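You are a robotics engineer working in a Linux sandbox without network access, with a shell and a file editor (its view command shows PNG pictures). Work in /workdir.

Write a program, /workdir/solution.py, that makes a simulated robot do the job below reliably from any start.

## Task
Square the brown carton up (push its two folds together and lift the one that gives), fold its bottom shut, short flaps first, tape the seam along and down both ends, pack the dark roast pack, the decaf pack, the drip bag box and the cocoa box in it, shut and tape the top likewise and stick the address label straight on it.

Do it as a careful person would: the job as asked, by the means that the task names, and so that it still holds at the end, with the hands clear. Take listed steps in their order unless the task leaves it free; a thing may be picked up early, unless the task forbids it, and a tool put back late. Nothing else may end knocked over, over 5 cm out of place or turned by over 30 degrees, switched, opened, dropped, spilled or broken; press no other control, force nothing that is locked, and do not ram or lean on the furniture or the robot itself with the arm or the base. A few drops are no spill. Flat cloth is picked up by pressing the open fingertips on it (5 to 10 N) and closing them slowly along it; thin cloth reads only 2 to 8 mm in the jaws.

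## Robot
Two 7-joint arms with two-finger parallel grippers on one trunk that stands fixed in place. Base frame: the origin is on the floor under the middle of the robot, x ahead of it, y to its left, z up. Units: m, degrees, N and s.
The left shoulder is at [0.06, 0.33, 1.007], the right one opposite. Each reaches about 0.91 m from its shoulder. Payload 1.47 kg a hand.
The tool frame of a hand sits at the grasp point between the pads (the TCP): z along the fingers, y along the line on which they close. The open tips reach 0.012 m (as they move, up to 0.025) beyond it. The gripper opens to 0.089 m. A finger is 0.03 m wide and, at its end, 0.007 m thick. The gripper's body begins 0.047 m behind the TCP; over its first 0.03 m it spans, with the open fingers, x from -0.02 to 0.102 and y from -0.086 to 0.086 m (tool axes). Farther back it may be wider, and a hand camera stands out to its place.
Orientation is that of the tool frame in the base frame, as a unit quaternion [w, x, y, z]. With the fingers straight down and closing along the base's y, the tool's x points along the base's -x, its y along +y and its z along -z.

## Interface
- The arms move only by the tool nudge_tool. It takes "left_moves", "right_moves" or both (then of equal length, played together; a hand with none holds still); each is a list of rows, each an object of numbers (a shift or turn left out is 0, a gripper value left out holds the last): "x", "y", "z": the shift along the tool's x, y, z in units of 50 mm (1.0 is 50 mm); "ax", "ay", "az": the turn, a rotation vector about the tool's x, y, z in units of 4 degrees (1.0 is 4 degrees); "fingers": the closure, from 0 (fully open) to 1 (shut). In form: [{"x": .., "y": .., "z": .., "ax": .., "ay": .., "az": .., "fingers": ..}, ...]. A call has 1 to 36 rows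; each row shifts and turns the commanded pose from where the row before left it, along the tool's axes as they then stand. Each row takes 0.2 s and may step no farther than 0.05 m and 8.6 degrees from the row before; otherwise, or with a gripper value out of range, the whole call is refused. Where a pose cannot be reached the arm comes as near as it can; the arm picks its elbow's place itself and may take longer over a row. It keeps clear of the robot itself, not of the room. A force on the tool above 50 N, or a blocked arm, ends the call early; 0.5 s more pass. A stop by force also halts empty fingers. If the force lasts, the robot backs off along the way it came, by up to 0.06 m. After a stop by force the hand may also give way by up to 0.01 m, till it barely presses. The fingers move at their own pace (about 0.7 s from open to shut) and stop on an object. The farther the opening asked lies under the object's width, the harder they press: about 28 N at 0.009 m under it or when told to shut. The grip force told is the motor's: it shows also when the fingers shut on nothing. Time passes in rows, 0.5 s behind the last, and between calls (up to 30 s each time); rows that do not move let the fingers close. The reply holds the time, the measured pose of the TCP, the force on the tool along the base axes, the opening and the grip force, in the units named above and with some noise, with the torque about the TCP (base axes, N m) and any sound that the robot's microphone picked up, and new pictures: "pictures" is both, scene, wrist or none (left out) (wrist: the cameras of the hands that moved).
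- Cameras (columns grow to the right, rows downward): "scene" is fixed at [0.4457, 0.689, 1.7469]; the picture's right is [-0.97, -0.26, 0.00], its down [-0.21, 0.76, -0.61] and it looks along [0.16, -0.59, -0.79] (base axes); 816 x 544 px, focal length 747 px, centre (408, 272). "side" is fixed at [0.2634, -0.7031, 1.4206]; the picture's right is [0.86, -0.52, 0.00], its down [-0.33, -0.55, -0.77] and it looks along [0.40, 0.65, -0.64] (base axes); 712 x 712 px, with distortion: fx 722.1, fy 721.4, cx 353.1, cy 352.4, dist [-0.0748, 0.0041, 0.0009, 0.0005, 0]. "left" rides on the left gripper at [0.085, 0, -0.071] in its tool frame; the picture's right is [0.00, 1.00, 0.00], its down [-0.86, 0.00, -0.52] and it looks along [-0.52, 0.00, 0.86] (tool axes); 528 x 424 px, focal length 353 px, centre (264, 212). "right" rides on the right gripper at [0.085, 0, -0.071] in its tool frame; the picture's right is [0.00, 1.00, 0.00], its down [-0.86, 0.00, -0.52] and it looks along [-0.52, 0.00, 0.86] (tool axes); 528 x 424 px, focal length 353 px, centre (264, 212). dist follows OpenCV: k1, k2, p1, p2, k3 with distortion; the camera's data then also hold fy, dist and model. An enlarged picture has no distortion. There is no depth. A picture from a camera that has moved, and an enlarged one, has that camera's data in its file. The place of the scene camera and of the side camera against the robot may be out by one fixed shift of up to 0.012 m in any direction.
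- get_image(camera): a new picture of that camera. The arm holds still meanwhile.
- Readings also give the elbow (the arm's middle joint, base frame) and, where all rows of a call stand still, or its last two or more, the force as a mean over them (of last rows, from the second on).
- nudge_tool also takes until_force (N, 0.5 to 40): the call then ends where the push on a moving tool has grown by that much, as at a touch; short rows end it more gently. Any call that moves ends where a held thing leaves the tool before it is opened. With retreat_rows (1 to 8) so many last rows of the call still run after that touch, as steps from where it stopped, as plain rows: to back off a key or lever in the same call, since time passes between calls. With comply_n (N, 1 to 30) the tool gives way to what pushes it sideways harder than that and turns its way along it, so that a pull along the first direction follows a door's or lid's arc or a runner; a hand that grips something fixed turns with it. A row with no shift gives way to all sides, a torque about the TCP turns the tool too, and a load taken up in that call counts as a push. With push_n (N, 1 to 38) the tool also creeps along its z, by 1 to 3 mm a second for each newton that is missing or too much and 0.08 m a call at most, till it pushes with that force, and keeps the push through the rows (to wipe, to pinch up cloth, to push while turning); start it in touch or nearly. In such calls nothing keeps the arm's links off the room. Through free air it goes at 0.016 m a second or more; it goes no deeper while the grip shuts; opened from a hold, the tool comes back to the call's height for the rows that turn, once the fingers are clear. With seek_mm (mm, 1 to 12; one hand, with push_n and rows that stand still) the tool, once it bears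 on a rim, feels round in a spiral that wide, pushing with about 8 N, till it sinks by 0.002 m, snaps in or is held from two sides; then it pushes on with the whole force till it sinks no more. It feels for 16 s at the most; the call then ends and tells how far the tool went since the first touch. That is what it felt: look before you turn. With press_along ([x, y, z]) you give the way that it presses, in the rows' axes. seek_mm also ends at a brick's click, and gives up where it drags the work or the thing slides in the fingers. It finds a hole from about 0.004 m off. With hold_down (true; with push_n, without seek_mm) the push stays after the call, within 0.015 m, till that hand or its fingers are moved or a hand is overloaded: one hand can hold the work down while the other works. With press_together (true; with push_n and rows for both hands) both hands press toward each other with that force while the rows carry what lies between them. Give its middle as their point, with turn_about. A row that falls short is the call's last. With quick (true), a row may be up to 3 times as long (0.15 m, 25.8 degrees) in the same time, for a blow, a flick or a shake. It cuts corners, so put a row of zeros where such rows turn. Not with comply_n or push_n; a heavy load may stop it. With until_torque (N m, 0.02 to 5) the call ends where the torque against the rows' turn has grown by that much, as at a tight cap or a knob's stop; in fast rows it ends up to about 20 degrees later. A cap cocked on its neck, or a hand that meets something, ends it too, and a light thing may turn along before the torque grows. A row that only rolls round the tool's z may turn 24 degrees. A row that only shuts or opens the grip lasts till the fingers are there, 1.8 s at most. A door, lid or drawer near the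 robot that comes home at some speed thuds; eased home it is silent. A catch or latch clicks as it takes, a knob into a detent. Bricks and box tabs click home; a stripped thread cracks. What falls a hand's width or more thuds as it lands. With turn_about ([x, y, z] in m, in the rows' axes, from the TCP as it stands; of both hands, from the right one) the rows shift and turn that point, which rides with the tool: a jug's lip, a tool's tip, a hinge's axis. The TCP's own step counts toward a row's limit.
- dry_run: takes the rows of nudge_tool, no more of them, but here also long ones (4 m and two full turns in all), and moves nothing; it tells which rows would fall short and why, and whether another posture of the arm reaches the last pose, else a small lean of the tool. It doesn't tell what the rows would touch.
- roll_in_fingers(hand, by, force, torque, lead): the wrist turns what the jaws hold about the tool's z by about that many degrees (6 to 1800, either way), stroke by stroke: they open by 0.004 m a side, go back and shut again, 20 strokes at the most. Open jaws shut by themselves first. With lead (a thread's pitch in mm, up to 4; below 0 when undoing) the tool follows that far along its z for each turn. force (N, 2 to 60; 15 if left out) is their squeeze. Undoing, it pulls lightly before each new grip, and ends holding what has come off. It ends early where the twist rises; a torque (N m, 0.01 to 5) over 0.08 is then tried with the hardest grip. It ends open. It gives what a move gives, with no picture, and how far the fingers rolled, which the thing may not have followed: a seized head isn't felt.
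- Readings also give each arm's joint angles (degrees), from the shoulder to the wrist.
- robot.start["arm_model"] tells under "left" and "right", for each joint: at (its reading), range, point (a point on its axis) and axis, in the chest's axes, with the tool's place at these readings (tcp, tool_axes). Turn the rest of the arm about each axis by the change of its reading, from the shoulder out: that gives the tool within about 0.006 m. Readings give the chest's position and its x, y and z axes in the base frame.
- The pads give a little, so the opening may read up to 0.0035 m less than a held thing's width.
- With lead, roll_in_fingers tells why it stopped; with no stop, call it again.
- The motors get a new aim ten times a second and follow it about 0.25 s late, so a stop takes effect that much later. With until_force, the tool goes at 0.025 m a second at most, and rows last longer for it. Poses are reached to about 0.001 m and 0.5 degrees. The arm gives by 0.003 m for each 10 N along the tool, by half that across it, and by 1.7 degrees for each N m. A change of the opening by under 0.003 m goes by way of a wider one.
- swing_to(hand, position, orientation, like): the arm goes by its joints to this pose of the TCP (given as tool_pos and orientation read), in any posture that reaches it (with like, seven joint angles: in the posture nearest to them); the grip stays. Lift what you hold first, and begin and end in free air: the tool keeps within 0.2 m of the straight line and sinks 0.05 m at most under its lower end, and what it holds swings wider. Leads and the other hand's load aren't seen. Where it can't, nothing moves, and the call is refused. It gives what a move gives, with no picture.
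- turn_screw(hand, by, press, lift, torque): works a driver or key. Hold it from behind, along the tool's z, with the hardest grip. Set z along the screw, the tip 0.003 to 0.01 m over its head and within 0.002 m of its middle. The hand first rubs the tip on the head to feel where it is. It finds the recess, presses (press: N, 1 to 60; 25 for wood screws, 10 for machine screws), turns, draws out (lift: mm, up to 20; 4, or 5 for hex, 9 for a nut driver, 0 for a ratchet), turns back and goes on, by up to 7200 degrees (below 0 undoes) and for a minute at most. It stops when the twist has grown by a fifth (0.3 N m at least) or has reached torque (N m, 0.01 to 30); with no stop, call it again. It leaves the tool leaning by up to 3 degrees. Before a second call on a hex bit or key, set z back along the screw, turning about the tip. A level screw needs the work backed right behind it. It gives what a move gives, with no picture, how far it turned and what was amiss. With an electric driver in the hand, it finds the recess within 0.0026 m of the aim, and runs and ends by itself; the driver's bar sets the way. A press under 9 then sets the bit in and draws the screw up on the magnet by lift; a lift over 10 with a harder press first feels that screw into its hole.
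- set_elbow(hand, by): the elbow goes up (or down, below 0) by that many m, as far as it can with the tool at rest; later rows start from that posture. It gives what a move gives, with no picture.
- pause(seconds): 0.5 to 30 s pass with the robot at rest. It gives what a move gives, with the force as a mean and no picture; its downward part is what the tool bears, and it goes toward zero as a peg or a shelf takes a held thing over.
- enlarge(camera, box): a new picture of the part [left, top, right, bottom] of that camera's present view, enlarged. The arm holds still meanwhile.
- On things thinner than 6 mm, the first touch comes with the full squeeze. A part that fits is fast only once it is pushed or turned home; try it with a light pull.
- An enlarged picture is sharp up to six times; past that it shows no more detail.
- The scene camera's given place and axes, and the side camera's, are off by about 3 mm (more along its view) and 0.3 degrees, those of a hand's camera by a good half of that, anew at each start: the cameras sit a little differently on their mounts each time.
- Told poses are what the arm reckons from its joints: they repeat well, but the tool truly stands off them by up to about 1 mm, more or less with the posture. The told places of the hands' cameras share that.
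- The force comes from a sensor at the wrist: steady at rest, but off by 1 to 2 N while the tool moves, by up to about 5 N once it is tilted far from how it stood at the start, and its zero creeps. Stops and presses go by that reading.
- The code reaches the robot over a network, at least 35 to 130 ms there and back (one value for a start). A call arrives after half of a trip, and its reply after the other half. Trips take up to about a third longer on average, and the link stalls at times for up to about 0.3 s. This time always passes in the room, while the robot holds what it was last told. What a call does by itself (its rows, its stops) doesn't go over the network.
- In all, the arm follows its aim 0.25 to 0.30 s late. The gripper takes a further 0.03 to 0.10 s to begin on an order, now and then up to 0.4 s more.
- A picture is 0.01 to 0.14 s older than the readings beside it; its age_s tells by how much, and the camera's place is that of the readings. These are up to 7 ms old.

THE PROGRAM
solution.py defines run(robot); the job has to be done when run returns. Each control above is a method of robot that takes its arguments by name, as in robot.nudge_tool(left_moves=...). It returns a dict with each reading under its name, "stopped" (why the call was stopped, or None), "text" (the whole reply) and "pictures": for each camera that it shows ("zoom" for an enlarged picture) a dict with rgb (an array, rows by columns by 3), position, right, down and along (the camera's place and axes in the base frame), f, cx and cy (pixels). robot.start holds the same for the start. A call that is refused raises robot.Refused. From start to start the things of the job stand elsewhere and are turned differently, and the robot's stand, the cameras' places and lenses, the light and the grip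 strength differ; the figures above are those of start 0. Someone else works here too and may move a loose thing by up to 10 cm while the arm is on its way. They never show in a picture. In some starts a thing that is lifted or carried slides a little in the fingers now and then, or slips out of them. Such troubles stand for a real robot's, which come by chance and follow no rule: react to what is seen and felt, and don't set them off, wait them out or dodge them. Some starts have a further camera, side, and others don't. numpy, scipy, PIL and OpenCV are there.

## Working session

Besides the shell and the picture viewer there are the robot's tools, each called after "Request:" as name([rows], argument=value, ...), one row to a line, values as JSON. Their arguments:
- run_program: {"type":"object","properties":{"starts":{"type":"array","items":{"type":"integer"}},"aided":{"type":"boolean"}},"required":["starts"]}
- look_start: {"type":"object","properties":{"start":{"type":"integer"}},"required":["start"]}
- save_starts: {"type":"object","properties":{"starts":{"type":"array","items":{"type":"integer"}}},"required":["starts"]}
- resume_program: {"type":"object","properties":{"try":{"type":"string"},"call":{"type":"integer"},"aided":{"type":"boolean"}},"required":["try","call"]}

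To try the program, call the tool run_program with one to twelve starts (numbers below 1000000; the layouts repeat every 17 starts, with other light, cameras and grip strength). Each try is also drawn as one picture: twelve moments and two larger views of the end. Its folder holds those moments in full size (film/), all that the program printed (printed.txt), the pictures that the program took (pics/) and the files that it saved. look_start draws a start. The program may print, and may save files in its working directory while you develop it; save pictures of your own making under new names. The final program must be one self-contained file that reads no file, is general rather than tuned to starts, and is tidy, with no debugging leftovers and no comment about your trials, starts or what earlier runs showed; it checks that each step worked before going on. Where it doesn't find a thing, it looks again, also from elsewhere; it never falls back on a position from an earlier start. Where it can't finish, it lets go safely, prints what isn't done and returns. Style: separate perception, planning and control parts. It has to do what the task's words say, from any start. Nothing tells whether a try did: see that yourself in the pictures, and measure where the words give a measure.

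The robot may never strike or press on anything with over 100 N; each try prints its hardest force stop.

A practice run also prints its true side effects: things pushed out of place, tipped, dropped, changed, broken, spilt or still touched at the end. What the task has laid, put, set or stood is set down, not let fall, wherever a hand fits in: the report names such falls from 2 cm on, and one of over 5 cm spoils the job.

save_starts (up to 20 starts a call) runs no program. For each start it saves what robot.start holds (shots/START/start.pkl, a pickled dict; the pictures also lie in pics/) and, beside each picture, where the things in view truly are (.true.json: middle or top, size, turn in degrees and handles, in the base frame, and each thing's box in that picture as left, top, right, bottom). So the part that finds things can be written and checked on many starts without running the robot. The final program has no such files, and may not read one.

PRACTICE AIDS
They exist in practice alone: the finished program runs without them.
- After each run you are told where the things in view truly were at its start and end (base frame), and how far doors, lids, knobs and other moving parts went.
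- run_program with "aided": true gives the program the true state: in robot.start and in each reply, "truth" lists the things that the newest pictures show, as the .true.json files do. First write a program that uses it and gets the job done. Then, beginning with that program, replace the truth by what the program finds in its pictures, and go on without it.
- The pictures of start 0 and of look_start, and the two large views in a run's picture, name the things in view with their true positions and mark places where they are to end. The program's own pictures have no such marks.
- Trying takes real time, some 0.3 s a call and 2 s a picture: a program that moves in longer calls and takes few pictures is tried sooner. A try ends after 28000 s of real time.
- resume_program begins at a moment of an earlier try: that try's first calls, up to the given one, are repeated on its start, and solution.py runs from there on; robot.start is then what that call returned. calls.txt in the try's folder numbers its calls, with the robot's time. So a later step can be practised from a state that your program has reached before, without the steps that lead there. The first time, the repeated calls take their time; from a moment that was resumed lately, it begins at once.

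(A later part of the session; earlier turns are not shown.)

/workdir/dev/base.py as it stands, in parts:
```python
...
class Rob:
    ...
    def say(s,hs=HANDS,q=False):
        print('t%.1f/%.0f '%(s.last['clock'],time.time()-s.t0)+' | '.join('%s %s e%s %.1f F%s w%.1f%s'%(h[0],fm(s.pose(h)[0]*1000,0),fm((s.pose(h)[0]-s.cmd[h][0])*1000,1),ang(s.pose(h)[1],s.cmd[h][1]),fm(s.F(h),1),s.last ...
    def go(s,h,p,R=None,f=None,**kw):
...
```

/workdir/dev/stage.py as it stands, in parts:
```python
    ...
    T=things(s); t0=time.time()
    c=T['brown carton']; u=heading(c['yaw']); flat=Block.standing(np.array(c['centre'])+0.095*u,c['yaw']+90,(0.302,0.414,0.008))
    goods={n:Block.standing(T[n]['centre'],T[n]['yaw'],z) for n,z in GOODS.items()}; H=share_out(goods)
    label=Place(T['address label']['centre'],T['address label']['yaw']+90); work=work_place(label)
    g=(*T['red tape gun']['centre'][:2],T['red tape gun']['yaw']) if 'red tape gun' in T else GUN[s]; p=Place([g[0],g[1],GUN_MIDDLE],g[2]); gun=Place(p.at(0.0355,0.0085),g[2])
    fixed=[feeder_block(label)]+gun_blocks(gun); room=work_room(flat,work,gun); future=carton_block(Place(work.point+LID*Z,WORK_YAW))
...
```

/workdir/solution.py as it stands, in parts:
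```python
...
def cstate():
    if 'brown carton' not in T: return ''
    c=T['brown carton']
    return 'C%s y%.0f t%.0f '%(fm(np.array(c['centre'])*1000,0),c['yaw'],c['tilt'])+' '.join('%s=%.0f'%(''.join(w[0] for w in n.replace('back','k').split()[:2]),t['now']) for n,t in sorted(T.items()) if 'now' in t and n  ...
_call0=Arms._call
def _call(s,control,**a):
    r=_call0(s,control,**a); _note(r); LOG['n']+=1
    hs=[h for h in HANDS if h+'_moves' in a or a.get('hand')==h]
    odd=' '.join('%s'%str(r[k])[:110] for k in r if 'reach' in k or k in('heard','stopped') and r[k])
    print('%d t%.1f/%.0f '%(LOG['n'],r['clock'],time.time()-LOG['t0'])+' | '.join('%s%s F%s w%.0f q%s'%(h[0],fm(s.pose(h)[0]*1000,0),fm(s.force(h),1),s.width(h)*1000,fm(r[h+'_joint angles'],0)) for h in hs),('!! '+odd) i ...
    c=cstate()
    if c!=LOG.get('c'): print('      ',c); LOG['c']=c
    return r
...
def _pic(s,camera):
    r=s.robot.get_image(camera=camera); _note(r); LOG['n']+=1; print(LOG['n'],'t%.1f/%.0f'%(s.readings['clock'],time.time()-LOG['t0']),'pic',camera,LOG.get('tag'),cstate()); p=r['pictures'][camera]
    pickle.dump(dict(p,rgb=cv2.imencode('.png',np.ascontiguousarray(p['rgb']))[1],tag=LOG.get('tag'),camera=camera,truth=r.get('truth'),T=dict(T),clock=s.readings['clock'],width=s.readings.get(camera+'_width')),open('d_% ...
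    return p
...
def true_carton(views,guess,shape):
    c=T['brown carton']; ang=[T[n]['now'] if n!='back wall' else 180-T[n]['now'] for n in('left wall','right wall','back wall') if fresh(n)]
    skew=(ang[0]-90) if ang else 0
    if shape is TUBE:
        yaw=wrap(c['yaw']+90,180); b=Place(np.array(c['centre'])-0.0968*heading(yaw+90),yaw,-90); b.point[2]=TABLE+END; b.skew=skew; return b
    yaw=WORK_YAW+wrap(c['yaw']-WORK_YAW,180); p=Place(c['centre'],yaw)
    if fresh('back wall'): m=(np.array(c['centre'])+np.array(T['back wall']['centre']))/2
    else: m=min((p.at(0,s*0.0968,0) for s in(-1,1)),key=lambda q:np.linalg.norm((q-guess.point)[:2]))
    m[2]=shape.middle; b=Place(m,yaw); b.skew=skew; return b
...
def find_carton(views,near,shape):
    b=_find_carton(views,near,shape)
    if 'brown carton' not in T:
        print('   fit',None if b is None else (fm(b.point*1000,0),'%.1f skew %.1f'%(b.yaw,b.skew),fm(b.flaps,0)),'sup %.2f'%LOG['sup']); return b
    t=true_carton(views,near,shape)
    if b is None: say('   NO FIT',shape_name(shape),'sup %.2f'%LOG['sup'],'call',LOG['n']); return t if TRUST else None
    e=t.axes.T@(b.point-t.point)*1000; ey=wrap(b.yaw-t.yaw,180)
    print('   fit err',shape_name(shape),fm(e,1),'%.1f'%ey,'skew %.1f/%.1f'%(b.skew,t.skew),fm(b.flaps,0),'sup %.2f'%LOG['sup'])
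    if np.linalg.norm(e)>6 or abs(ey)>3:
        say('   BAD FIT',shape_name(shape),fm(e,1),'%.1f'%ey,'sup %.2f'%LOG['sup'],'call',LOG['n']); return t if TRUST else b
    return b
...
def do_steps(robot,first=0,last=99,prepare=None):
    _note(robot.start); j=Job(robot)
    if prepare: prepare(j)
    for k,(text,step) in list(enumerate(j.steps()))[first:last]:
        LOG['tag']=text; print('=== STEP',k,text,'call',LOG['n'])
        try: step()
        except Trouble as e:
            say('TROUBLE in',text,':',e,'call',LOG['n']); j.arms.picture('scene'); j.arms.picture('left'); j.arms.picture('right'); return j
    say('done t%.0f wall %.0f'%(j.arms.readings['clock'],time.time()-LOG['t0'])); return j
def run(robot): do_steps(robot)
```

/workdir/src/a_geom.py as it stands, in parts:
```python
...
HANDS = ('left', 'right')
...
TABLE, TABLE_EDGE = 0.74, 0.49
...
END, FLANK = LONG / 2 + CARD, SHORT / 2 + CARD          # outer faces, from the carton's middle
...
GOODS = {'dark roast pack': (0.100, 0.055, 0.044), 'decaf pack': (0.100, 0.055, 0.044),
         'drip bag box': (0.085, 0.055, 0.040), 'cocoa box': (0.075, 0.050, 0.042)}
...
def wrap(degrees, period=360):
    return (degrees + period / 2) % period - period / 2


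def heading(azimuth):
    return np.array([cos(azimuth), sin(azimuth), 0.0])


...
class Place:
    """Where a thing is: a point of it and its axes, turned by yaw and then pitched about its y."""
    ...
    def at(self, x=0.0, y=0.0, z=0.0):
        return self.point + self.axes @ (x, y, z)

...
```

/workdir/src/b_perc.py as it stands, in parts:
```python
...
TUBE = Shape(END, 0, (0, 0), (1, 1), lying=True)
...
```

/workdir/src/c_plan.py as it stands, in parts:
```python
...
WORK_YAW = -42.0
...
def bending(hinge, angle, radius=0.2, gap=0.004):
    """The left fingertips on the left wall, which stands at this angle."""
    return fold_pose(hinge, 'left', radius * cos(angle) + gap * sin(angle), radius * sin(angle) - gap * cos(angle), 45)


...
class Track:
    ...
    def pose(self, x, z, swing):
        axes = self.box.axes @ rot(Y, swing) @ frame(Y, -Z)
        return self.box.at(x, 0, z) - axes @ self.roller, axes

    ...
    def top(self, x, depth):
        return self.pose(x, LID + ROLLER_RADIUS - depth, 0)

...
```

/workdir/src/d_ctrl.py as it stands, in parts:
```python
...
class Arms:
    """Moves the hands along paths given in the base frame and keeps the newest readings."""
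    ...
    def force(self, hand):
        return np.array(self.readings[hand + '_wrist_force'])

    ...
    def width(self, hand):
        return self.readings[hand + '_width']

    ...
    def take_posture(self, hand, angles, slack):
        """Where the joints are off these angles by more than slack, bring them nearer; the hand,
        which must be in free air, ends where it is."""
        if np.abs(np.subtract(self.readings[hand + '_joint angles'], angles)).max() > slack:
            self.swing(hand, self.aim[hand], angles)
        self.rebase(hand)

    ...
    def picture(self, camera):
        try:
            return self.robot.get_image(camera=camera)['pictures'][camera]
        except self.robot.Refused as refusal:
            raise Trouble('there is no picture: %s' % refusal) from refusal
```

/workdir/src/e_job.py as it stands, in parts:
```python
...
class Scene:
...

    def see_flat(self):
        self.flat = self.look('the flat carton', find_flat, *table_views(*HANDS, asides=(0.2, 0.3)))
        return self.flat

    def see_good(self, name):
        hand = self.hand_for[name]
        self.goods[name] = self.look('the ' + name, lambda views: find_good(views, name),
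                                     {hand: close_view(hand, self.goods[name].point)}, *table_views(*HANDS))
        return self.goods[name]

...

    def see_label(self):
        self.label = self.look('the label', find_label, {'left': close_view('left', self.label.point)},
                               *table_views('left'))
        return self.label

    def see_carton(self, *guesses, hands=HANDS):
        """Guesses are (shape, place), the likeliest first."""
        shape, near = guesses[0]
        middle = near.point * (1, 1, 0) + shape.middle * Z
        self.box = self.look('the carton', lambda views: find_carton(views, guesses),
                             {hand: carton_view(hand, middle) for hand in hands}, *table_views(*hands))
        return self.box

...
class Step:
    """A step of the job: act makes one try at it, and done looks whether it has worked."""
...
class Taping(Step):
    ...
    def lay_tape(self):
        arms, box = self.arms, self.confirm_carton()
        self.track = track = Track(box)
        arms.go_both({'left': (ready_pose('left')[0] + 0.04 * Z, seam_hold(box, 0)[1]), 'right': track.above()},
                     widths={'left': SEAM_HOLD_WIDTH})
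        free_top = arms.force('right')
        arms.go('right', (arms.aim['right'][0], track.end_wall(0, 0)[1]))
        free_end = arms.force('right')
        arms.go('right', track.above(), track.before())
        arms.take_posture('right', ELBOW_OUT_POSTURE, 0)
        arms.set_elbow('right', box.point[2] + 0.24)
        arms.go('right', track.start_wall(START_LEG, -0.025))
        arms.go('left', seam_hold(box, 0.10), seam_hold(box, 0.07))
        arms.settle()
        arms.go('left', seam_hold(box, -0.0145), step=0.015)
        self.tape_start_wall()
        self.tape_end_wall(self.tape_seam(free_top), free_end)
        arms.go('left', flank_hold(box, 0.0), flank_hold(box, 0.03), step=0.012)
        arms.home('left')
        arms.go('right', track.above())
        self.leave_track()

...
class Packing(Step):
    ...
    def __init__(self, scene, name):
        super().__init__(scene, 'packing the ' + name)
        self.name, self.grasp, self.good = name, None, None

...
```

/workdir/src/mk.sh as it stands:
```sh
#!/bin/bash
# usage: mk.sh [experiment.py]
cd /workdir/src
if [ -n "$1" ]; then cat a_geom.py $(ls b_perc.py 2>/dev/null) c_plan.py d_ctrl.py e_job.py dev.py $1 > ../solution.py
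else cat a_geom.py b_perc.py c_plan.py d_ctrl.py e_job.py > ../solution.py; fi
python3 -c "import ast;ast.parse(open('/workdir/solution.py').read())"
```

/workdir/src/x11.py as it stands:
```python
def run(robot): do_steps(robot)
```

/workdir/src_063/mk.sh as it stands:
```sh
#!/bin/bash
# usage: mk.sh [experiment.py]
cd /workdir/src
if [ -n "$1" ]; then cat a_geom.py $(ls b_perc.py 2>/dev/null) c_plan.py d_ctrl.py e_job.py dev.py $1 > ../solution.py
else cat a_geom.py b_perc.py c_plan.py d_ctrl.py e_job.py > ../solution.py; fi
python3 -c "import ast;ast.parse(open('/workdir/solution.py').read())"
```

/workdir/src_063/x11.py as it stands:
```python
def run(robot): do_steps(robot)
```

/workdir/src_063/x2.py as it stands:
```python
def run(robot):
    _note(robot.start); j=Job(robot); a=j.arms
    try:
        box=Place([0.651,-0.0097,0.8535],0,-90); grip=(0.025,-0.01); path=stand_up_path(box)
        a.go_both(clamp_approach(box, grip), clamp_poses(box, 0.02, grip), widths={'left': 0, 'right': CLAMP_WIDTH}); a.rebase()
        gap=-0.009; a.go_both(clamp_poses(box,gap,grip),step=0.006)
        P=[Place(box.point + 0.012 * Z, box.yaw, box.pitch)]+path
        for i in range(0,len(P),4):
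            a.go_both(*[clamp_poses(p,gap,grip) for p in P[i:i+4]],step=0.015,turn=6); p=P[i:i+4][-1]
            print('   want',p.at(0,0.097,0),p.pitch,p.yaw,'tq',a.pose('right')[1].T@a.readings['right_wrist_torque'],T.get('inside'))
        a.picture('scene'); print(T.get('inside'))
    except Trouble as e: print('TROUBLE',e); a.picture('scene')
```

```bash
cd /workdir/src && sed -i 's/track.end_wall(0, 0)\[1\]/track.end_wall(END_LEG, 0)[1]/' e_job.py && cat > dev.py <<'EOF'


# ---- development overlay
import time,builtins,pickle,traceback
_LOGF=open('log.txt','w')
def log(*a): builtins.print(*a,file=_LOGF,flush=True)
def print(*a): log('PRINT',*a); builtins.print('[%d]'%LOG['n'],*a)
np.set_printoptions(precision=4, suppress=True, linewidth=200)
def fm(v,n): return '['+' '.join('%.*f'%(n,x) for x in v)+']'
T={}; LOG={'t0':time.time(),'n':0}
WATCH=list(GOODS)+['red tape gun','address label']
def _note(r):
    for t in r.get('truth',[]) or []:
        n=t['name'].replace('brown carton ',''); old=T.get(n); T[n]=dict(t,clock=LOG['n'])
        if old and n in WATCH and np.linalg.norm(np.subtract(t['centre'],old['centre']))>0.002:
            log('      MOVED',n,fm(np.array(old['centre'])*1000,0),'->',fm(np.array(t['centre'])*1000,0),'yaw %.0f tilt %.0f'%(t['yaw'],t['tilt']),'since',old['clock'])
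def cstate():
    if 'brown carton' not in T: return ''
    c=T['brown carton']
    return 'C%s y%.0f t%.0f '%(fm(np.array(c['centre'])*1000,0),c['yaw'],c['tilt'])+' '.join('%s=%.0f'%(''.join(w[0] for w in n.replace('back','k').split()[:2]),t['now']) for n,t in sorted(T.items()) if 'now' in t and n not in('left wall','back wall') and abs(t['now'])>2)
_call0=Arms._call
def _call(s,control,**a):
    r=_call0(s,control,**a); LOG['n']+=1
    hs=[h for h in HANDS if h+'_moves' in a or a.get('hand')==h]
    odd=' '.join('%s'%str(r[k])[:110] for k in r if 'reach' in k or k in('heard','stopped') and r[k])
    log('%d t%.1f/%.0f '%(LOG['n'],r['clock'],time.time()-LOG['t0'])+' | '.join('%s%s F%s w%.0f q%s'%(h[0],fm(s.pose(h)[0]*1000,0),fm(s.force(h),1),s.width(h)*1000,fm(r[h+'_joint angles'],0)) for h in hs),('!! '+odd) if odd else '')
    _note(r); c=cstate()
    if c!=LOG.get('c'): log('      ',c); LOG['c']=c
    return r
Arms._call=_call
def _pic(s,camera):
    r=s.robot.get_image(camera=camera); LOG['n']+=1; log(LOG['n'],'t%.1f/%.0f'%(s.readings['clock'],time.time()-LOG['t0']),'pic',camera,LOG.get('tag')); _note(r); log('      ',cstate()); p=r['pictures'][camera]
    pickle.dump(dict(p,rgb=cv2.imencode('.png',np.ascontiguousarray(p['rgb']))[1],tag=LOG.get('tag'),camera=camera,truth=r.get('truth'),T=dict(T),clock=s.readings['clock'],width=s.readings.get(camera+'_width'),pose=s.pose(camera) if camera in HANDS else None),open('d_%03d_%s.pkl'%(LOG['n'],camera),'wb'))
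    return p
Arms.picture=_pic
def _n(s,t,h='right'):
    a=s.arms; p,R=a.pose(h); q,Q=a.aim[h]
    log('      #',t,'dev',fm(Q.T@(p-q)*1000,1),fm(np.degrees(Rotation.from_matrix(Q.T@R).as_rotvec()),1),'tq',fm(R.T@a.readings[h+'_wrist_torque'],2),'el',fm(a.readings[h+'_elbow'],2))
Step.note=_n
def fresh(n,k=4): return n in T and T[n]['clock']>=LOG['n']-k
def true_carton(guess,shape):
    c=T['brown carton']; ang=[T[n]['now'] if n!='back wall' else 180-T[n]['now'] for n in('left wall','right wall','back wall') if fresh(n)]
    skew=(ang[0]-90) if ang else 0
    if shape is TUBE:
        yaw=wrap(c['yaw']+90,180); b=Place(np.array(c['centre'])-0.0968*heading(yaw+90),yaw,-90); b.point[2]=TABLE+END; b.skew=skew; return b
    yaw=WORK_YAW+wrap(c['yaw']-WORK_YAW,180); p=Place(c['centre'],yaw)
    if fresh('back wall'): m=(np.array(c['centre'])+np.array(T['back wall']['centre']))/2
    else: m=min((p.at(0,s*0.0968,0) for s in(-1,1)),key=lambda q:np.linalg.norm((q-guess.point)[:2]))
    m[2]=shape.middle; b=Place(m,yaw); b.skew=skew; return b
_find_carton=find_carton; _best_fit=best_fit
def best_fit(fits,least):
    LOG['sup']=max([f[1] for f in fits],default=0); return _best_fit(fits,least)
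def shape_name(shape): return next(n for n,v in globals().items() if v is shape and n.isupper())
def find_carton(views,guesses):
    b=_find_carton(views,guesses)
    if b is None: print('   NO FIT',shape_name(guesses[0][0]),'sup %.2f'%LOG['sup']); return b
    if 'brown carton' not in T:
        log('   fit',shape_name(b.shape),fm(b.point*1000,0),'%.1f skew %.1f'%(b.yaw,b.skew),fm(b.flaps.values(),0),'sup %.2f'%LOG['sup']); return b
    t=true_carton(b,b.shape); e=t.axes.T@(b.point-t.point)*1000; ey=wrap(b.yaw-t.yaw,180)
    log('   fit err',shape_name(b.shape),fm(e,1),'%.1f'%ey,'skew %.1f/%.1f'%(b.skew,t.skew),fm(b.flaps.values(),0),'sup %.2f'%LOG['sup'])
    if np.linalg.norm(e)>6 or abs(ey)>3: print('   BAD FIT',shape_name(b.shape),fm(e,1),'%.1f'%ey,'sup %.2f'%LOG['sup'])
    return b
def _tagged(name,tag):
    f=getattr(Scene,name)
    def g(s,*a,**k):
        old=LOG.get('tag'); LOG['tag']=tag(*a); log('   >',LOG['tag'])
        try: r=f(s,*a,**k)
        finally: LOG['tag']=old
        if isinstance(r,Place): log('   <',fm(r.point*1000,0),'%.1f'%r.yaw,'skew %.1f'%getattr(r,'skew',0))
        return r
    setattr(Scene,name,g)
_tagged('see_good',lambda n:'good '+n); _tagged('see_gun',lambda:'gun'); _tagged('see_label',lambda:'label'); _tagged('see_flat',lambda:'flat'); _tagged('see_carton',lambda *g:'carton '+shape_name(g[0][0]))
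_carry0=Step.carry_out
def _carry(s):
    LOG['tag']=s.text; log('=== STEP',s.text,'call',LOG['n']); d0=s.done
    def done():
        r=d0(); log('   done?',r)
        if not r: print('   not done:',s.text)
        return r
    s.done=done
    return _carry0(s)
Step.carry_out=_carry
_let_go0=Step.let_go
def _let_go(s):
    s.arms.picture('scene'); return _let_go0(s)
Step.let_go=_let_go
_run0=run
def whole(robot):
    _note(robot.start); _run0(robot); print('t%.0f wall %.0f'%(LOG.get('clock',0),time.time()-LOG['t0']))
EOF
sed -i "s/    r=_call0(s,control,\*\*a); LOG\['n'\]+=1/    r=_call0(s,control,**a); LOG['n']+=1; LOG['clock']=r['clock']/" dev.py
echo 'def run(robot): whole(robot)' > x11.py
./mk.sh x11.py && cd /workdir && cat > dev/lint.py <<'EOF'
import ast,sys,builtins,symtable,re
src=''.join(open('/workdir/src/'+f).read() for f in ('a_geom.py','b_perc.py','c_plan.py','d_ctrl.py','e_job.py'))
tree=ast.parse(src); top=symtable.symtable(src,'s','exec')
glob={s.get_name() for s in top.get_symbols() if s.is_assigned() or s.is_imported() or s.is_namespace()}
used=set()
def walk(t):
    for s in t.get_symbols():
        if s.is_referenced() and (s.is_global() or t is top):
            used.add(s.get_name())
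            if s.get_name() not in glob and not hasattr(builtins,s.get_name()): print('UNDEFINED',s.get_name(),'in',t.get_name())
        if t.get_type()=='function' and s.is_local() and not s.is_referenced() and not s.get_name().startswith(('_','.')) and not any(s.get_name() in c.get_identifiers() for c in t.get_children()): print('unused local',s.get_name(),'in',t.get_name())
    for c in t.get_children(): walk(c)
walk(top)
print('unused globals',sorted(glob-used))
st={n.attr for n in ast.walk(tree) if isinstance(n,ast.Attribute) and isinstance(n.ctx,ast.Store)}
ld={n.attr for n in ast.walk(tree) if isinstance(n,ast.Attribute) and isinstance(n.ctx,ast.Load)}
meth={f.name for c in tree.body if isinstance(c,ast.ClassDef) for f in c.body if isinstance(f,ast.FunctionDef)}
cls={t.id for c in tree.body if isinstance(c,ast.ClassDef) for f in c.body if isinstance(f,ast.Assign) for tt in f.targets for t in ast.walk(tt) if isinstance(t,ast.Name)}
print('unused attrs',sorted((st|meth)-ld-{'__init__'}))
print('foreign attrs',sorted(ld-st-meth-cls))
print('long lines',[i+1 for i,l in enumerate(src.split('\n')) if len(l)>125], 'lines',src.count('\n'))
EOF
python3 dev/lint.py; time python3 dev/stage.py
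```

```text
unused local outline in _past_fingers
unused local side in _past_fingers
unused local corners in misses
unused local views in find_block
unused local colour in find_block
unused local model in find_block
unused local flat in flat_solids
unused local size in find_good
unused local patch in find_gun
unused local gun in lambda
unused local axis in raised
unused local hand in lifting_clear
unused local hands in table_views
unused local aside in table_views
unused local start in stand_up_path
unused local end in stand_up_path
unused local gun in gun_grasp
unused local grasp in gun_grasp
UNDEFINED self in top
UNDEFINED depth in top
unused local self in first_corner
unused local wall_depth in first_corner
unused local top_depth in first_corner
unused local self in second_corner
unused local top_depth in second_corner
unused local wall_depth in second_corner
unused local obstacles in find_slide
unused local self in _cut_up
unused local point in _cut_up
unused local axes in _cut_up
unused local done in move
unused local middle in see_carton
unused local but in solids
unused local self in act
unused local self in done
unused local self in put_back
unused local self in note
unused local text in note
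unused local hand in note
unused local gap in follow
unused local gap in act
unused local track in tape_seam
unused globals ['run']
unused attrs ['good', 'z']
foreign attrs ['CHAIN_APPROX_SIMPLE', 'COLOR_RGB2HSV', 'GaussianBlur', 'INTER_LINEAR', 'MORPH_CLOSE', 'MORPH_OPEN', 'RETR_EXTERNAL', 'Refused', 'T', 'abs', 'append', 'arange', 'argmax', 'argmin', 'array', 'as_matrix', 'as_quat', 'as_rotvec', 'asarray', 'astype', 'atan2', 'ceil', 'clip', 'column_stack', 'concatenate', 'contourArea', 'convexHull', 'cos', 'cross', 'cumsum', 'cvtColor', 'degrees', 'extend', 'fillConvexPoly', 'findContours', 'float32', 'from_matrix', 'from_quat', 'from_rotvec', 'fromkeys', 'fun', 'get', 'get_image', 'hypot', 'int32', 'interp', 'items', 'join', 'linalg', 'linspace', 'log', 'max', 'maximum', 'mean', 'median', 'meshgrid', 'min', 'minAreaRect', 'minimum', 'morphologyEx', 'norm', 'ones', 'pop', 'ptp', 'radians', 'remap', 'remove', 'repeat', 'reshape', 'sign', 'sin', 'split', 'sqrt', 'stack', 'start', 'strip', 'subtract', 'sum', 'tile', 'tolist', 'uint8', 'update', 'zeros']
long lines [309, 356, 359, 382, 436, 960, 1443, 1478, 1551, 1604, 1731] lines 1795
0 0.6s deca [-3 -3] drip [3 1] || dark [ 0 -6] drip [ 2 -3] coco [-4  2] gun tilt 0 0.95 [0.  0.  0.2]
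1 0.2s coco [7 2] || dark [-3 -1] gun tilt 0 0.89 [0.  0.  0.2]
2 0.6s drip [2 1] coco [2 2] || drip [ 0 -4] coco [-1  3] gun tilt 0 0.91 [0.  0.  0.2]
3 0.3s deca [-3 -2] drip [ 1 -2] || dark [-2 -2] coco [-1  2] gun tilt 0 0.89 [0.  0.  0.2]
4 0.3s deca [ 4 -4] drip [-2  2] || coco [-1  3] gun tilt 0 0.89 [0.  0.  0.2]
5 0.3s deca [-2 -3] || drip [-8  4] gun tilt 0 0.97 [-0.04  0.    0.2 ]
6 0.7s dark [2 8] drip [2 1] coco [-2 -1] || drip [-1 -4] coco [0 3] gun tilt 0 0.93 [0.  0.  0.2]
7 0.4s deca [ 2 -2] || drip [-11   0] coco [0 3] gun tilt 0 0.86 [0.  0.  0.2]
8 0.3s deca [ 2 -9] drip [ 2 -1] || gun tilt 0 0.94 [0.  0.  0.2]
9 0.1s drip [-3  1] coco [3 0] || gun tilt 0 0.89 [0.  0.  0.2]
10 0.2s drip [-1  4] coco [ 4 -2] || gun tilt 0 0.93 [0.  0.  0.2]
11 0.5s dark [3 3] deca [-3  0] drip [-2  2] || dark [ 1 -3] coco [0 3] gun tilt 0 0.92 [0.  0.  0.2]
12 0.4s deca [-1 -4] || drip [-14   0] gun tilt 0 0.98 [0.  0.  0.2]
13 0.5s coco [-2 -1] || drip [-3  5] coco [0 3] gun tilt 0 0.89 [0.  0.  0.2]
14 0.3s dark [2 8] deca [-1 -2] drip [-2  1] || gun tilt 0 0.96 [0.  0.  0.2]
15 0.2s deca [-2 -2] || coco [-1  3] gun tilt 0 0.96 [-0.02 -0.01  0.2 ]
16 0.6s deca [-2 -1] drip [ 2 -1] || dark [-3  0] coco [-10   3] gun tilt 12 0.97 [-0.04 -0.    0.2 ]
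real	0m6.989s
user	0m6.972s
sys	0m0.079s
```

```bash
cd /workdir/src && python3 - <<'EOF'
s=open('e_job.py').read()
s=s.replace("self.name, self.grasp, self.good = name, None, None","self.name, self.grasp = name, None")
open('e_job.py','w').write(s)
EOF
./mk.sh x11.py; cp -r /workdir/src /workdir/src_064
```

```text
(no output)
```

Request:
run_program(starts=[51,52,53,55,57,60,61,62,63,65,66,67], aided=true)

```text
start 51: the program ran to its end; ended at 881 s after 470 calls; force stops 0; side effects: none; picture: runs/064_start51/film.png
truly, at the start (base frame, m): brown carton middle [0.651, -0.057, 0.742], turned -100.0 degrees; dark roast pack middle [0.549, 0.25, 0.762], turned -173.0 degrees; brown carton inside top [0.602, -0.049, 0.838], turned -100.0 degrees; decaf pack middle [0.603, -0.402, 0.762], turned -12.0 degrees; drip bag box middle [0.665, 0.134, 0.76], turned -173.0 degrees; cocoa box middle [0.793, -0.38, 0.761], turned -6.0 degrees; address label middle [0.654, 0.247, 0.815], turned -86.0 degrees; brown carton left bottom flap middle [0.555, -0.026, 0.749], turned to 0.0 degrees (shut 90.0, open 0.0); label feeder middle [0.682, 0.249, 0.777], turned -86.0 degrees; brown carton front bottom flap middle [0.549, -0.04, 0.742], turned to 0.0 degrees (shut 90.0, open 0.0); brown carton back bottom flap middle [0.517, -0.227, 0.752], turned to 0.0 degrees (shut 90.0, open 0.0); brown carton right bottom flap middle [0.519, -0.243, 0.745], turned to -0.0 degrees (shut 90.0, open 0.0); brown carton left wall middle [0.653, -0.042, 0.749], turned to 2.0 degrees (shut 90.0, open 0.0); brown carton back wall middle [0.62, -0.245, 0.752], turned to 178.0 degrees (shut 90.0, open 0.0); brown carton right wall middle [0.617, -0.26, 0.745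], turned to 2.0 degrees (shut 90.0, open 0.0)
truly, at the end (base frame, m): brown carton middle [0.675, 0.01, 0.797], turned -41.0 degrees; dark roast pack middle [0.566, -0.028, 0.769], turned 138.0 degrees; brown carton inside top [0.611, -0.063, 0.748], turned -41.0 degrees; decaf pack middle [0.652, -0.103, 0.769], turned 139.0 degrees; drip bag box middle [0.572, -0.033, 0.811], turned 139.0 degrees; cocoa box middle [0.643, -0.095, 0.812], turned 139.0 degrees; address label middle [0.639, -0.03, 0.855], turned -131.0 degrees; brown carton back top flap middle [0.581, -0.102, 0.853], turned to 90.0 degrees (shut 90.0, open 0.0); brown carton back wall middle [0.549, -0.138, 0.797], turned to 91.1 degrees (shut 90.0, open 0.0); brown carton right top flap middle [0.659, -0.107, 0.849], turned to 89.8 degrees (shut 90.0, open 0.0); brown carton left top flap middle [0.565, -0.022, 0.849], turned to 89.8 degrees (shut 90.0, open 0.0); label feeder middle [0.682, 0.249, 0.777], turned -86.0 degrees; brown carton front top flap middle [0.643, -0.027, 0.853], turned to 90.0 degrees (shut 90.0, open 0.0); brown carton right wall middle [0.696, -0.138, 0.797], turned to 88.9 degrees (shut 90.0, open 0.0); brown carton back bottom flap middle [0.581, -0.102, 0.742], turned to 90.0 degrees (shut 90.0, open 0.0); brown carton left wall middle [0.528, 0.01, 0.797], turned to 88.9 degrees (shut 90.0, open 0.0)
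truly, parts that move: brown carton left bottom flap turns from 90 (shut) to 0 (open) degrees: 0 at the start, -0.3 to 97.1 on the way, 89.8 at the end; brown carton front bottom flap turns from 90 (shut) to 0 (open) degrees: 0 at the start, -0.2 to 90.2 on the way, 90 at the end; brown carton back bottom flap turns from 90 (shut) to 0 (open) degrees: 0 at the start, 0 to 90.3 on the way, 90 at the end; brown carton right bottom flap turns from 90 (shut) to 0 (open) degrees: -0 at the start, -0 to 96.6 on the way, 89.8 at the end; brown carton left wall turns from 90 (shut) to 0 (open) degrees: 2 at the start, 2 to 134.9 on the way, 88.9 at the end; brown carton back wall turns from 90 (shut) to 0 (open) degrees: 178 at the start, 45.1 to 178 on the way, 91.1 at the end; brown carton right wall turns from 90 (shut) to 0 (open) degrees: 2 at the start, 2 to 134.9 on the way, 88.9 at the end; brown carton right top flap turns from 90 (shut) to 0 (open) degrees: -0 at the start, -0.6 to 97.1 on the way, 89.8 at the end
[14] While squaring the carton up: the right hand has met nothing.
[18]    not done: squaring the carton up
[470] The carton is packed, taped and labelled.
[470] t881 wall 1454

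start 52: the program ran to its end; ended at 784 s after 404 calls; force stops 0; side effects: none; picture: runs/064_start52/film.png
truly, at the start (base frame, m): brown carton middle [0.68, 0.035, 0.742], turned -90.0 degrees; dark roast pack middle [0.588, 0.385, 0.762], turned -69.0 degrees; brown carton inside top [0.63, 0.035, 0.838], turned -90.0 degrees; decaf pack middle [0.585, -0.332, 0.762], turned -2.0 degrees; drip bag box middle [0.543, 0.261, 0.76], turned -33.0 degrees; cocoa box middle [0.693, -0.322, 0.761], turned -1.0 degrees; address label middle [0.678, 0.335, 0.815], turned -90.0 degrees; brown carton back bottom flap middle [0.576, -0.155, 0.752], turned to 0.0 degrees (shut 90.0, open 0.0); brown carton left bottom flap middle [0.58, 0.05, 0.749], turned to 0.0 degrees (shut 90.0, open 0.0); label feeder middle [0.706, 0.335, 0.777], turned -90.0 degrees; brown carton front bottom flap middle [0.576, 0.035, 0.742], turned to 0.0 degrees (shut 90.0, open 0.0); brown carton left wall middle [0.68, 0.05, 0.749], turned to 2.0 degrees (shut 90.0, open 0.0); brown carton back wall middle [0.68, -0.155, 0.752], turned to 178.0 degrees (shut 90.0, open 0.0); brown carton left top flap middle [0.78, 0.05, 0.749], turned to 0.0 degrees (shut 90.0, open 0.0); brown carton front top flap middle [0.784, 0.035, 0.742], turned to 0.0 degrees (shut 90.0, open 0.0)
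truly, at the end (base frame, m): brown carton middle [0.675, 0.036, 0.797], turned -42.0 degrees; dark roast pack middle [0.573, -0.003, 0.769], turned 138.0 degrees; brown carton inside top [0.61, -0.036, 0.748], turned -42.0 degrees; decaf pack middle [0.658, -0.076, 0.769], turned 139.0 degrees; drip bag box middle [0.577, -0.006, 0.811], turned -42.0 degrees; cocoa box middle [0.726, -0.225, 0.761], turned 44.0 degrees; address label middle [0.678, 0.335, 0.815], turned -90.0 degrees; brown carton back top flap middle [0.548, -0.111, 0.901], turned to -0.7 degrees (shut 90.0, open 0.0); brown carton left top flap middle [0.529, 0.037, 0.897], turned to 0.1 degrees (shut 90.0, open 0.0); brown carton back wall middle [0.549, -0.111, 0.797], turned to 91.4 degrees (shut 90.0, open 0.0); brown carton right top flap middle [0.695, -0.112, 0.897], turned to 0.1 degrees (shut 90.0, open 0.0); brown carton front top flap middle [0.674, 0.035, 0.901], turned to 1.4 degrees (shut 90.0, open 0.0); brown carton left wall middle [0.529, 0.037, 0.797], turned to 88.6 degrees (shut 90.0, open 0.0); label feeder middle [0.706, 0.335, 0.777], turned -90.0 degrees; brown carton right wall middle [0.695, -0.113, 0.797], turned to 88.6 degrees (shut 90.0, open 0.0); brown carton back bottom flap middle [0.581, -0.075, 0.742], turned to 90.0 degrees (shut 90.0, open 0.0)
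truly, parts that move: brown carton back bottom flap turns from 90 (shut) to 0 (open) degrees: 0 at the start, 0 to 90.3 on the way, 90 at the end; brown carton left bottom flap turns from 90 (shut) to 0 (open) degrees: 0 at the start, -0.2 to 97 on the way, 89.8 at the end; brown carton front bottom flap turns from 90 (shut) to 0 (open) degrees: 0 at the start, 0 to 90.2 on the way, 90 at the end; brown carton left wall turns from 90 (shut) to 0 (open) degrees: 2 at the start, 2 to 135 on the way, 88.6 at the end; brown carton back wall turns from 90 (shut) to 0 (open) degrees: 178 at the start, 45 to 178 on the way, 91.4 at the end; brown carton left top flap turns from 90 (shut) to 0 (open) degrees: 0 at the start, 0 to 0.1 on the way, 0.1 at the end; brown carton front top flap turns from 90 (shut) to 0 (open) degrees: 0 at the start, -0.3 to 5.2 on the way, 1.4 at the end; brown carton back top flap turns from 90 (shut) to 0 (open) degrees: 0 at the start, -0.7 to 3.1 on the way, -0.7 at the end
[282] While packing the cocoa box: the right hand has met nothing.
[300]    not done: packing the cocoa box
[322] While packing the cocoa box: the right hand has met nothing.
[339]    not done: packing the cocoa box
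[361] While packing the cocoa box: the right hand has met nothing.
[379]    not done: packing the cocoa box
[390] While packing the cocoa box: it has slipped out of the fingers.
[400]    not done: packing the cocoa box
[400] Gave up packing the cocoa box: it has not worked in 4 tries.
[400] Not done: packing the cocoa box; folding its top shut; taping its top; sticking the label on.
[404] t784 wall 1199

start 53: the program ran to its end; ended at 223 s after 130 calls; force stops 0; side effects: none; picture: runs/064_start53/film.png
truly, at the start (base frame, m): brown carton middle [0.68, -0.015, 0.742], turned -90.0 degrees; dark roast pack middle [0.54, 0.241, 0.762], turned -98.0 degrees; brown carton inside top [0.63, -0.015, 0.838], turned -90.0 degrees; decaf pack middle [0.585, -0.382, 0.762], turned -2.0 degrees; drip bag box middle [0.715, 0.162, 0.76], turned -3.0 degrees; cocoa box middle [0.741, -0.373, 0.761], turned -12.0 degrees; address label middle [0.678, 0.285, 0.815], turned -90.0 degrees; brown carton back bottom flap middle [0.576, -0.205, 0.752], turned to 0.0 degrees (shut 90.0, open 0.0); brown carton right bottom flap middle [0.58, -0.22, 0.745], turned to -0.0 degrees (shut 90.0, open 0.0); brown carton left bottom flap middle [0.58, 0.0, 0.749], turned to 0.0 degrees (shut 90.0, open 0.0); brown carton front bottom flap middle [0.576, -0.015, 0.742], turned to 0.0 degrees (shut 90.0, open 0.0); brown carton back wall middle [0.68, -0.205, 0.752], turned to 178.0 degrees (shut 90.0, open 0.0); brown carton right wall middle [0.68, -0.22, 0.745], turned to 2.0 degrees (shut 90.0, open 0.0); label feeder middle [0.706, 0.285, 0.777], turned -90.0 degrees; brown carton left wall middle [0.68, 0.0, 0.749], turned to 2.0 degrees (shut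 90.0, open 0.0); brown carton back top flap middle [0.784, -0.205, 0.752], turned to 0.0 degrees (shut 90.0, open 0.0)
truly, at the end (base frame, m): brown carton middle [0.685, 0.052, 0.742], turned -92.0 degrees; dark roast pack middle [0.54, 0.241, 0.762], turned -98.0 degrees; brown carton inside top [0.635, 0.054, 0.838], turned -92.0 degrees; decaf pack middle [0.585, -0.382, 0.762], turned -2.0 degrees; drip bag box middle [0.74, 0.196, 0.76], turned -1.0 degrees; cocoa box middle [0.796, -0.397, 0.761], turned -13.0 degrees; address label middle [0.678, 0.285, 0.815], turned -90.0 degrees; brown carton back bottom flap middle [0.575, -0.135, 0.752], turned to 0.1 degrees (shut 90.0, open 0.0); brown carton right bottom flap middle [0.578, -0.15, 0.745], turned to 0.2 degrees (shut 90.0, open 0.0); label feeder middle [0.706, 0.285, 0.777], turned -90.0 degrees; brown carton left bottom flap middle [0.585, 0.07, 0.749], turned to 0.3 degrees (shut 90.0, open 0.0); brown carton right wall middle [0.678, -0.153, 0.745], turned to 2.0 degrees (shut 90.0, open 0.0); brown carton back wall middle [0.679, -0.138, 0.752], turned to 178.0 degrees (shut 90.0, open 0.0); brown carton front bottom flap middle [0.581, 0.055, 0.742], turned to 0.0 degrees (shut 90.0, open 0.0)
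truly, parts that move: brown carton back bottom flap turns from 90 (shut) to 0 (open) degrees: 0 at the start, 0 to 0.1 on the way, 0.1 at the end; brown carton right bottom flap turns from 90 (shut) to 0 (open) degrees: -0 at the start, -0 to 0.2 on the way, 0.2 at the end; brown carton left bottom flap turns from 90 (shut) to 0 (open) degrees: 0 at the start, 0 to 0.3 on the way, 0.3 at the end; brown carton front bottom flap turns from 90 (shut) to 0 (open) degrees: 0 at the start, 0 to 0 on the way, 0 at the end; brown carton back wall turns from 90 (shut) to 0 (open) degrees: 178 at the start, 168.7 to 178 on the way, 178 at the end; brown carton right wall turns from 90 (shut) to 0 (open) degrees: 2 at the start, 2 to 11.3 on the way, 2 at the end; brown carton left wall turns from 90 (shut) to 0 (open) degrees: 2 at the start, 2 to 11.3 on the way, 2 at the end; brown carton back top flap turns from 90 (shut) to 0 (open) degrees: 0 at the start, 0 to 0.2 on the way, 0.2 at the end
[26] While squaring the carton up: the right hand has met nothing.
[30]    not done: squaring the carton up
[50]    NO FIT TUBE sup 0.36
[53]    NO FIT TUBE sup 0.46
[56]    BAD FIT TUBE [-0.0 -104.7 3.4] 0.9 sup 0.78
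[66] While standing it bottom-up: the hands have not met the carton.
[73]    NO FIT BOTTOM_OPEN sup 0.23
[76]    NO FIT BOTTOM_OPEN sup 0.40
[79]    BAD FIT TUBE [-0.0 -105.0 3.2] 0.8 sup 0.70
[79]    not done: standing it bottom-up
[90] While standing it bottom-up: the hands have not met the carton.
[97]    NO FIT BOTTOM_OPEN sup 0.24
[100]    NO FIT BOTTOM_OPEN sup 0.39
[103]    BAD FIT TUBE [-0.0 -105.4 2.9] 0.8 sup 0.68
[103]    not done: standing it bottom-up
[113] While standing it bottom-up: the hands have not met the carton.
[120]    NO FIT BOTTOM_OPEN sup 0.31
[123]    NO FIT BOTTOM_OPEN sup 0.40
[126]    BAD FIT TUBE [-0.0 -105.5 3.6] 0.8 sup 0.70
[126]    not done: standing it bottom-up
[126] Gave up standing it bottom-up: it has not worked in 3 tries.
[126] Not done: standing it bottom-up; folding its bottom shut; taping its bottom; turning it over; packing the dark roast pack; packing the decaf pack; packing the drip bag box; packing the cocoa box; folding its top shut; taping its top; sticking the label on.
[130] t223 wall 324

start 55: the program ran to its end; ended at 922 s after 498 calls; force stops 0; side effects: none; picture: runs/064_start55/film.png
truly, at the start (base frame, m): brown carton middle [0.694, 0.093, 0.742], turned -105.0 degrees; dark roast pack middle [0.621, 0.399, 0.762], turned -149.0 degrees; brown carton inside top [0.646, 0.106, 0.838], turned -105.0 degrees; decaf pack middle [0.562, -0.261, 0.762], turned 10.0 degrees; drip bag box middle [0.694, 0.271, 0.76], turned -3.0 degrees; cocoa box middle [0.763, -0.271, 0.761], turned -11.0 degrees; address label middle [0.758, 0.414, 0.815], turned -120.0 degrees; brown carton back bottom flap middle [0.546, -0.064, 0.752], turned to 0.0 degrees (shut 90.0, open 0.0);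 brown carton right bottom flap middle [0.545, -0.08, 0.745], turned to -0.0 degrees (shut 90.0, open 0.0); brown carton back wall middle [0.646, -0.091, 0.752], turned to 178.0 degrees (shut 90.0, open 0.0); brown carton right wall middle [0.642, -0.106, 0.745], turned to 2.0 degrees (shut 90.0, open 0.0); brown carton right top flap middle [0.739, -0.131, 0.745], turned to -0.0 degrees (shut 90.0, open 0.0); brown carton back top flap middle [0.746, -0.117, 0.752], turned to 0.0 degrees (shut 90.0, open 0.0); brown carton front bottom flap middle [0.594, 0.119, 0.742], turned to 0.0 degrees (shut 90.0, open 0.0); brown carton left bottom flap middle [0.601, 0.133, 0.749], turned to 0.0 degrees (shut 90.0, open 0.0)
truly, at the end (base frame, m): brown carton middle [0.677, 0.036, 0.797], turned -42.0 degrees; dark roast pack middle [0.572, 0.0, 0.769], turned 139.0 degrees; brown carton inside top [0.613, -0.037, 0.748], turned -42.0 degrees; decaf pack middle [0.659, -0.076, 0.769], turned 139.0 degrees; drip bag box middle [0.577, -0.004, 0.811], turned -41.0 degrees; cocoa box middle [0.65, -0.066, 0.812], turned 139.0 degrees; address label middle [0.644, -0.001, 0.855], turned -131.0 degrees; brown carton back top flap middle [0.582, -0.074, 0.853], turned to 89.9 degrees (shut 90.0, open 0.0); brown carton back wall middle [0.55, -0.11, 0.797], turned to 90.4 degrees (shut 90.0, open 0.0); brown carton right top flap middle [0.661, -0.079, 0.849], turned to 89.8 degrees (shut 90.0, open 0.0); brown carton left top flap middle [0.566, 0.005, 0.849], turned to 89.8 degrees (shut 90.0, open 0.0); brown carton left wall middle [0.53, 0.037, 0.797], turned to 89.6 degrees (shut 90.0, open 0.0); brown carton right wall middle [0.697, -0.111, 0.797], turned to 89.6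 degrees (shut 90.0, open 0.0); brown carton front top flap middle [0.645, 0.0, 0.853], turned to 90.0 degrees (shut 90.0, open 0.0); brown carton back bottom flap middle [0.582, -0.074, 0.742], turned to 90.0 degrees (shut 90.0, open 0.0)
truly, parts that move: brown carton back bottom flap turns from 90 (shut) to 0 (open) degrees: 0 at the start, 0 to 90.3 on the way, 90 at the end; brown carton right bottom flap turns from 90 (shut) to 0 (open) degrees: -0 at the start, -0 to 96.9 on the way, 89.8 at the end; brown carton back wall turns from 90 (shut) to 0 (open) degrees: 178 at the start, 45 to 178 on the way, 90.4 at the end; brown carton right wall turns from 90 (shut) to 0 (open) degrees: 2 at the start, 2 to 135 on the way, 89.6 at the end; brown carton right top flap turns from 90 (shut) to 0 (open) degrees: -0 at the start, -0.1 to 96.9 on the way, 89.8 at the end; brown carton back top flap turns from 90 (shut) to 0 (open) degrees: 0 at the start, -0.3 to 90.3 on the way, 89.9 at the end; brown carton front bottom flap turns from 90 (shut) to 0 (open) degrees: 0 at the start, 0 to 90.2 on the way, 90 at the end; brown carton left bottom flap turns from 90 (shut) to 0 (open) degrees: 0 at the start, 0 to 97.2 on the way, 89.8 at the end
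[41] While squaring the carton up: a pose is out of reach.
[253] While packing the drip bag box: it has slipped out of the fingers.
[263]    not done: packing the drip bag box
[272] While packing the drip bag box: the left hand has met nothing.
[282]    not done: packing the drip bag box
[498] The carton is packed, taped and labelled.
[498] t922 wall 1489

start 57: the program ran to its end; ended at 955 s after 503 calls; force stops 0; side effects: none; picture: runs/064_start57/film.png
truly, at the start (base frame, m): brown carton middle [0.68, -0.065, 0.742], turned -90.0 degrees; dark roast pack middle [0.547, 0.092, 0.762], turned 17.0 degrees; brown carton inside top [0.63, -0.065, 0.838], turned -90.0 degrees; decaf pack middle [0.585, -0.432, 0.762], turned -2.0 degrees; drip bag box middle [0.715, 0.112, 0.76], turned -3.0 degrees; cocoa box middle [0.71, -0.432, 0.761], turned 2.0 degrees; address label middle [0.678, 0.235, 0.815], turned -90.0 degrees; brown carton back bottom flap middle [0.576, -0.255, 0.752], turned to 0.0 degrees (shut 90.0, open 0.0); brown carton right bottom flap middle [0.58, -0.27, 0.745], turned to -0.0 degrees (shut 90.0, open 0.0)
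truly, at the end (base frame, m): brown carton middle [0.673, 0.004, 0.797], turned -42.0 degrees; dark roast pack middle [0.567, -0.031, 0.769], turned -42.0 degrees; brown carton inside top [0.608, -0.067, 0.748], turned -42.0 degrees; decaf pack middle [0.655, -0.108, 0.769], turned 139.0 degrees; drip bag box middle [0.573, -0.037, 0.811], turned -42.0 degrees; cocoa box middle [0.647, -0.099, 0.812], turned 139.0 degrees; address label middle [0.64, -0.035, 0.855], turned -132.0 degrees; brown carton back top flap middle [0.58, -0.108, 0.853], turned to 89.9 degrees (shut 90.0, open 0.0); brown carton back wall middle [0.548, -0.144, 0.797], turned to 92.0 degrees (shut 90.0, open 0.0); brown carton right top flap middle [0.657, -0.113, 0.849], turned to 89.8 degrees (shut 90.0, open 0.0); brown carton left top flap middle [0.564, -0.026, 0.849], turned to 89.8 degrees (shut 90.0, open 0.0); brown carton front top flap middle [0.641, -0.031, 0.853], turned to 90.1 degrees (shut 90.0, open 0.0); label feeder middle [0.706, 0.235, 0.777], turned -90.0 degrees; brown carton right wall middle [0.694, -0.145, 0.797], turned to 88.0 degrees (shut 90.0, open 0.0); brown carton back bottom flap middle [0.58, -0.108, 0.742], turned to 90.0 degrees (shut 90.0, open 0.0); brown carton left wall middle [0.527, 0.005, 0.797], turned to 88.0 degrees (shut 90.0, open 0.0)
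truly, parts that move: brown carton back bottom flap turns from 90 (shut) to 0 (open) degrees: 0 at the start, 0 to 90.3 on the way, 90 at the end; brown carton right bottom flap turns from 90 (shut) to 0 (open) degrees: -0 at the start, -0 to 96.8 on the way, 89.8 at the end; brown carton left bottom flap turns from 90 (shut) to 0 (open) degrees: 0 at the start, -0.1 to 96.8 on the way, 89.8 at the end; brown carton front bottom flap turns from 90 (shut) to 0 (open) degrees: 0 at the start, 0 to 90.2 on the way, 90 at the end; brown carton left wall turns from 90 (shut) to 0 (open) degrees: 2 at the start, 2 to 134.9 on the way, 88 at the end; brown carton left top flap turns from 90 (shut) to 0 (open) degrees: 0 at the start, 0 to 95.4 on the way, 89.8 at the end; brown carton front top flap turns from 90 (shut) to 0 (open) degrees: 0 at the start, -0.6 to 90.2 on the way, 90.1 at the end; brown carton back wall turns from 90 (shut) to 0 (open) degrees: 178 at the start, 45.1 to 178 on the way, 92 at the end
[26] While squaring the carton up: the left hand has met nothing.
[30]    not done: squaring the carton up
[110]    not done: folding its bottom shut
[503] The carton is packed, taped and labelled.
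[503] t955 wall 1606

start 60: the program ran to its end; ended at 883 s after 455 calls; force stops 0; side effects: none; picture: runs/064_start60/film.png
truly, at the start (base frame, m): brown carton middle [0.68, 0.035, 0.742], turned -90.0 degrees; dark roast pack middle [0.563, 0.354, 0.762], turned 164.0 degrees; brown carton inside top [0.63, 0.035, 0.838], turned -90.0 degrees; decaf pack middle [0.585, -0.332, 0.762], turned -2.0 degrees; drip bag box middle [0.644, 0.202, 0.76], turned -113.0 degrees; cocoa box middle [0.727, -0.314, 0.761], turned -87.0 degrees; address label middle [0.678, 0.335, 0.815], turned -90.0 degrees; brown carton left bottom flap middle [0.58, 0.05, 0.749], turned to 0.0 degrees (shut 90.0, open 0.0); brown carton front bottom flap middle [0.576, 0.035, 0.742], turned to 0.0 degrees (shut 90.0, open 0.0); label feeder middle [0.706, 0.335, 0.777], turned -90.0 degrees; red tape gun middle [0.689, -0.461, 0.769], turned 10.0 degrees; brown carton left wall middle [0.68, 0.05, 0.749], turned to 2.0 degrees (shut 90.0, open 0.0)
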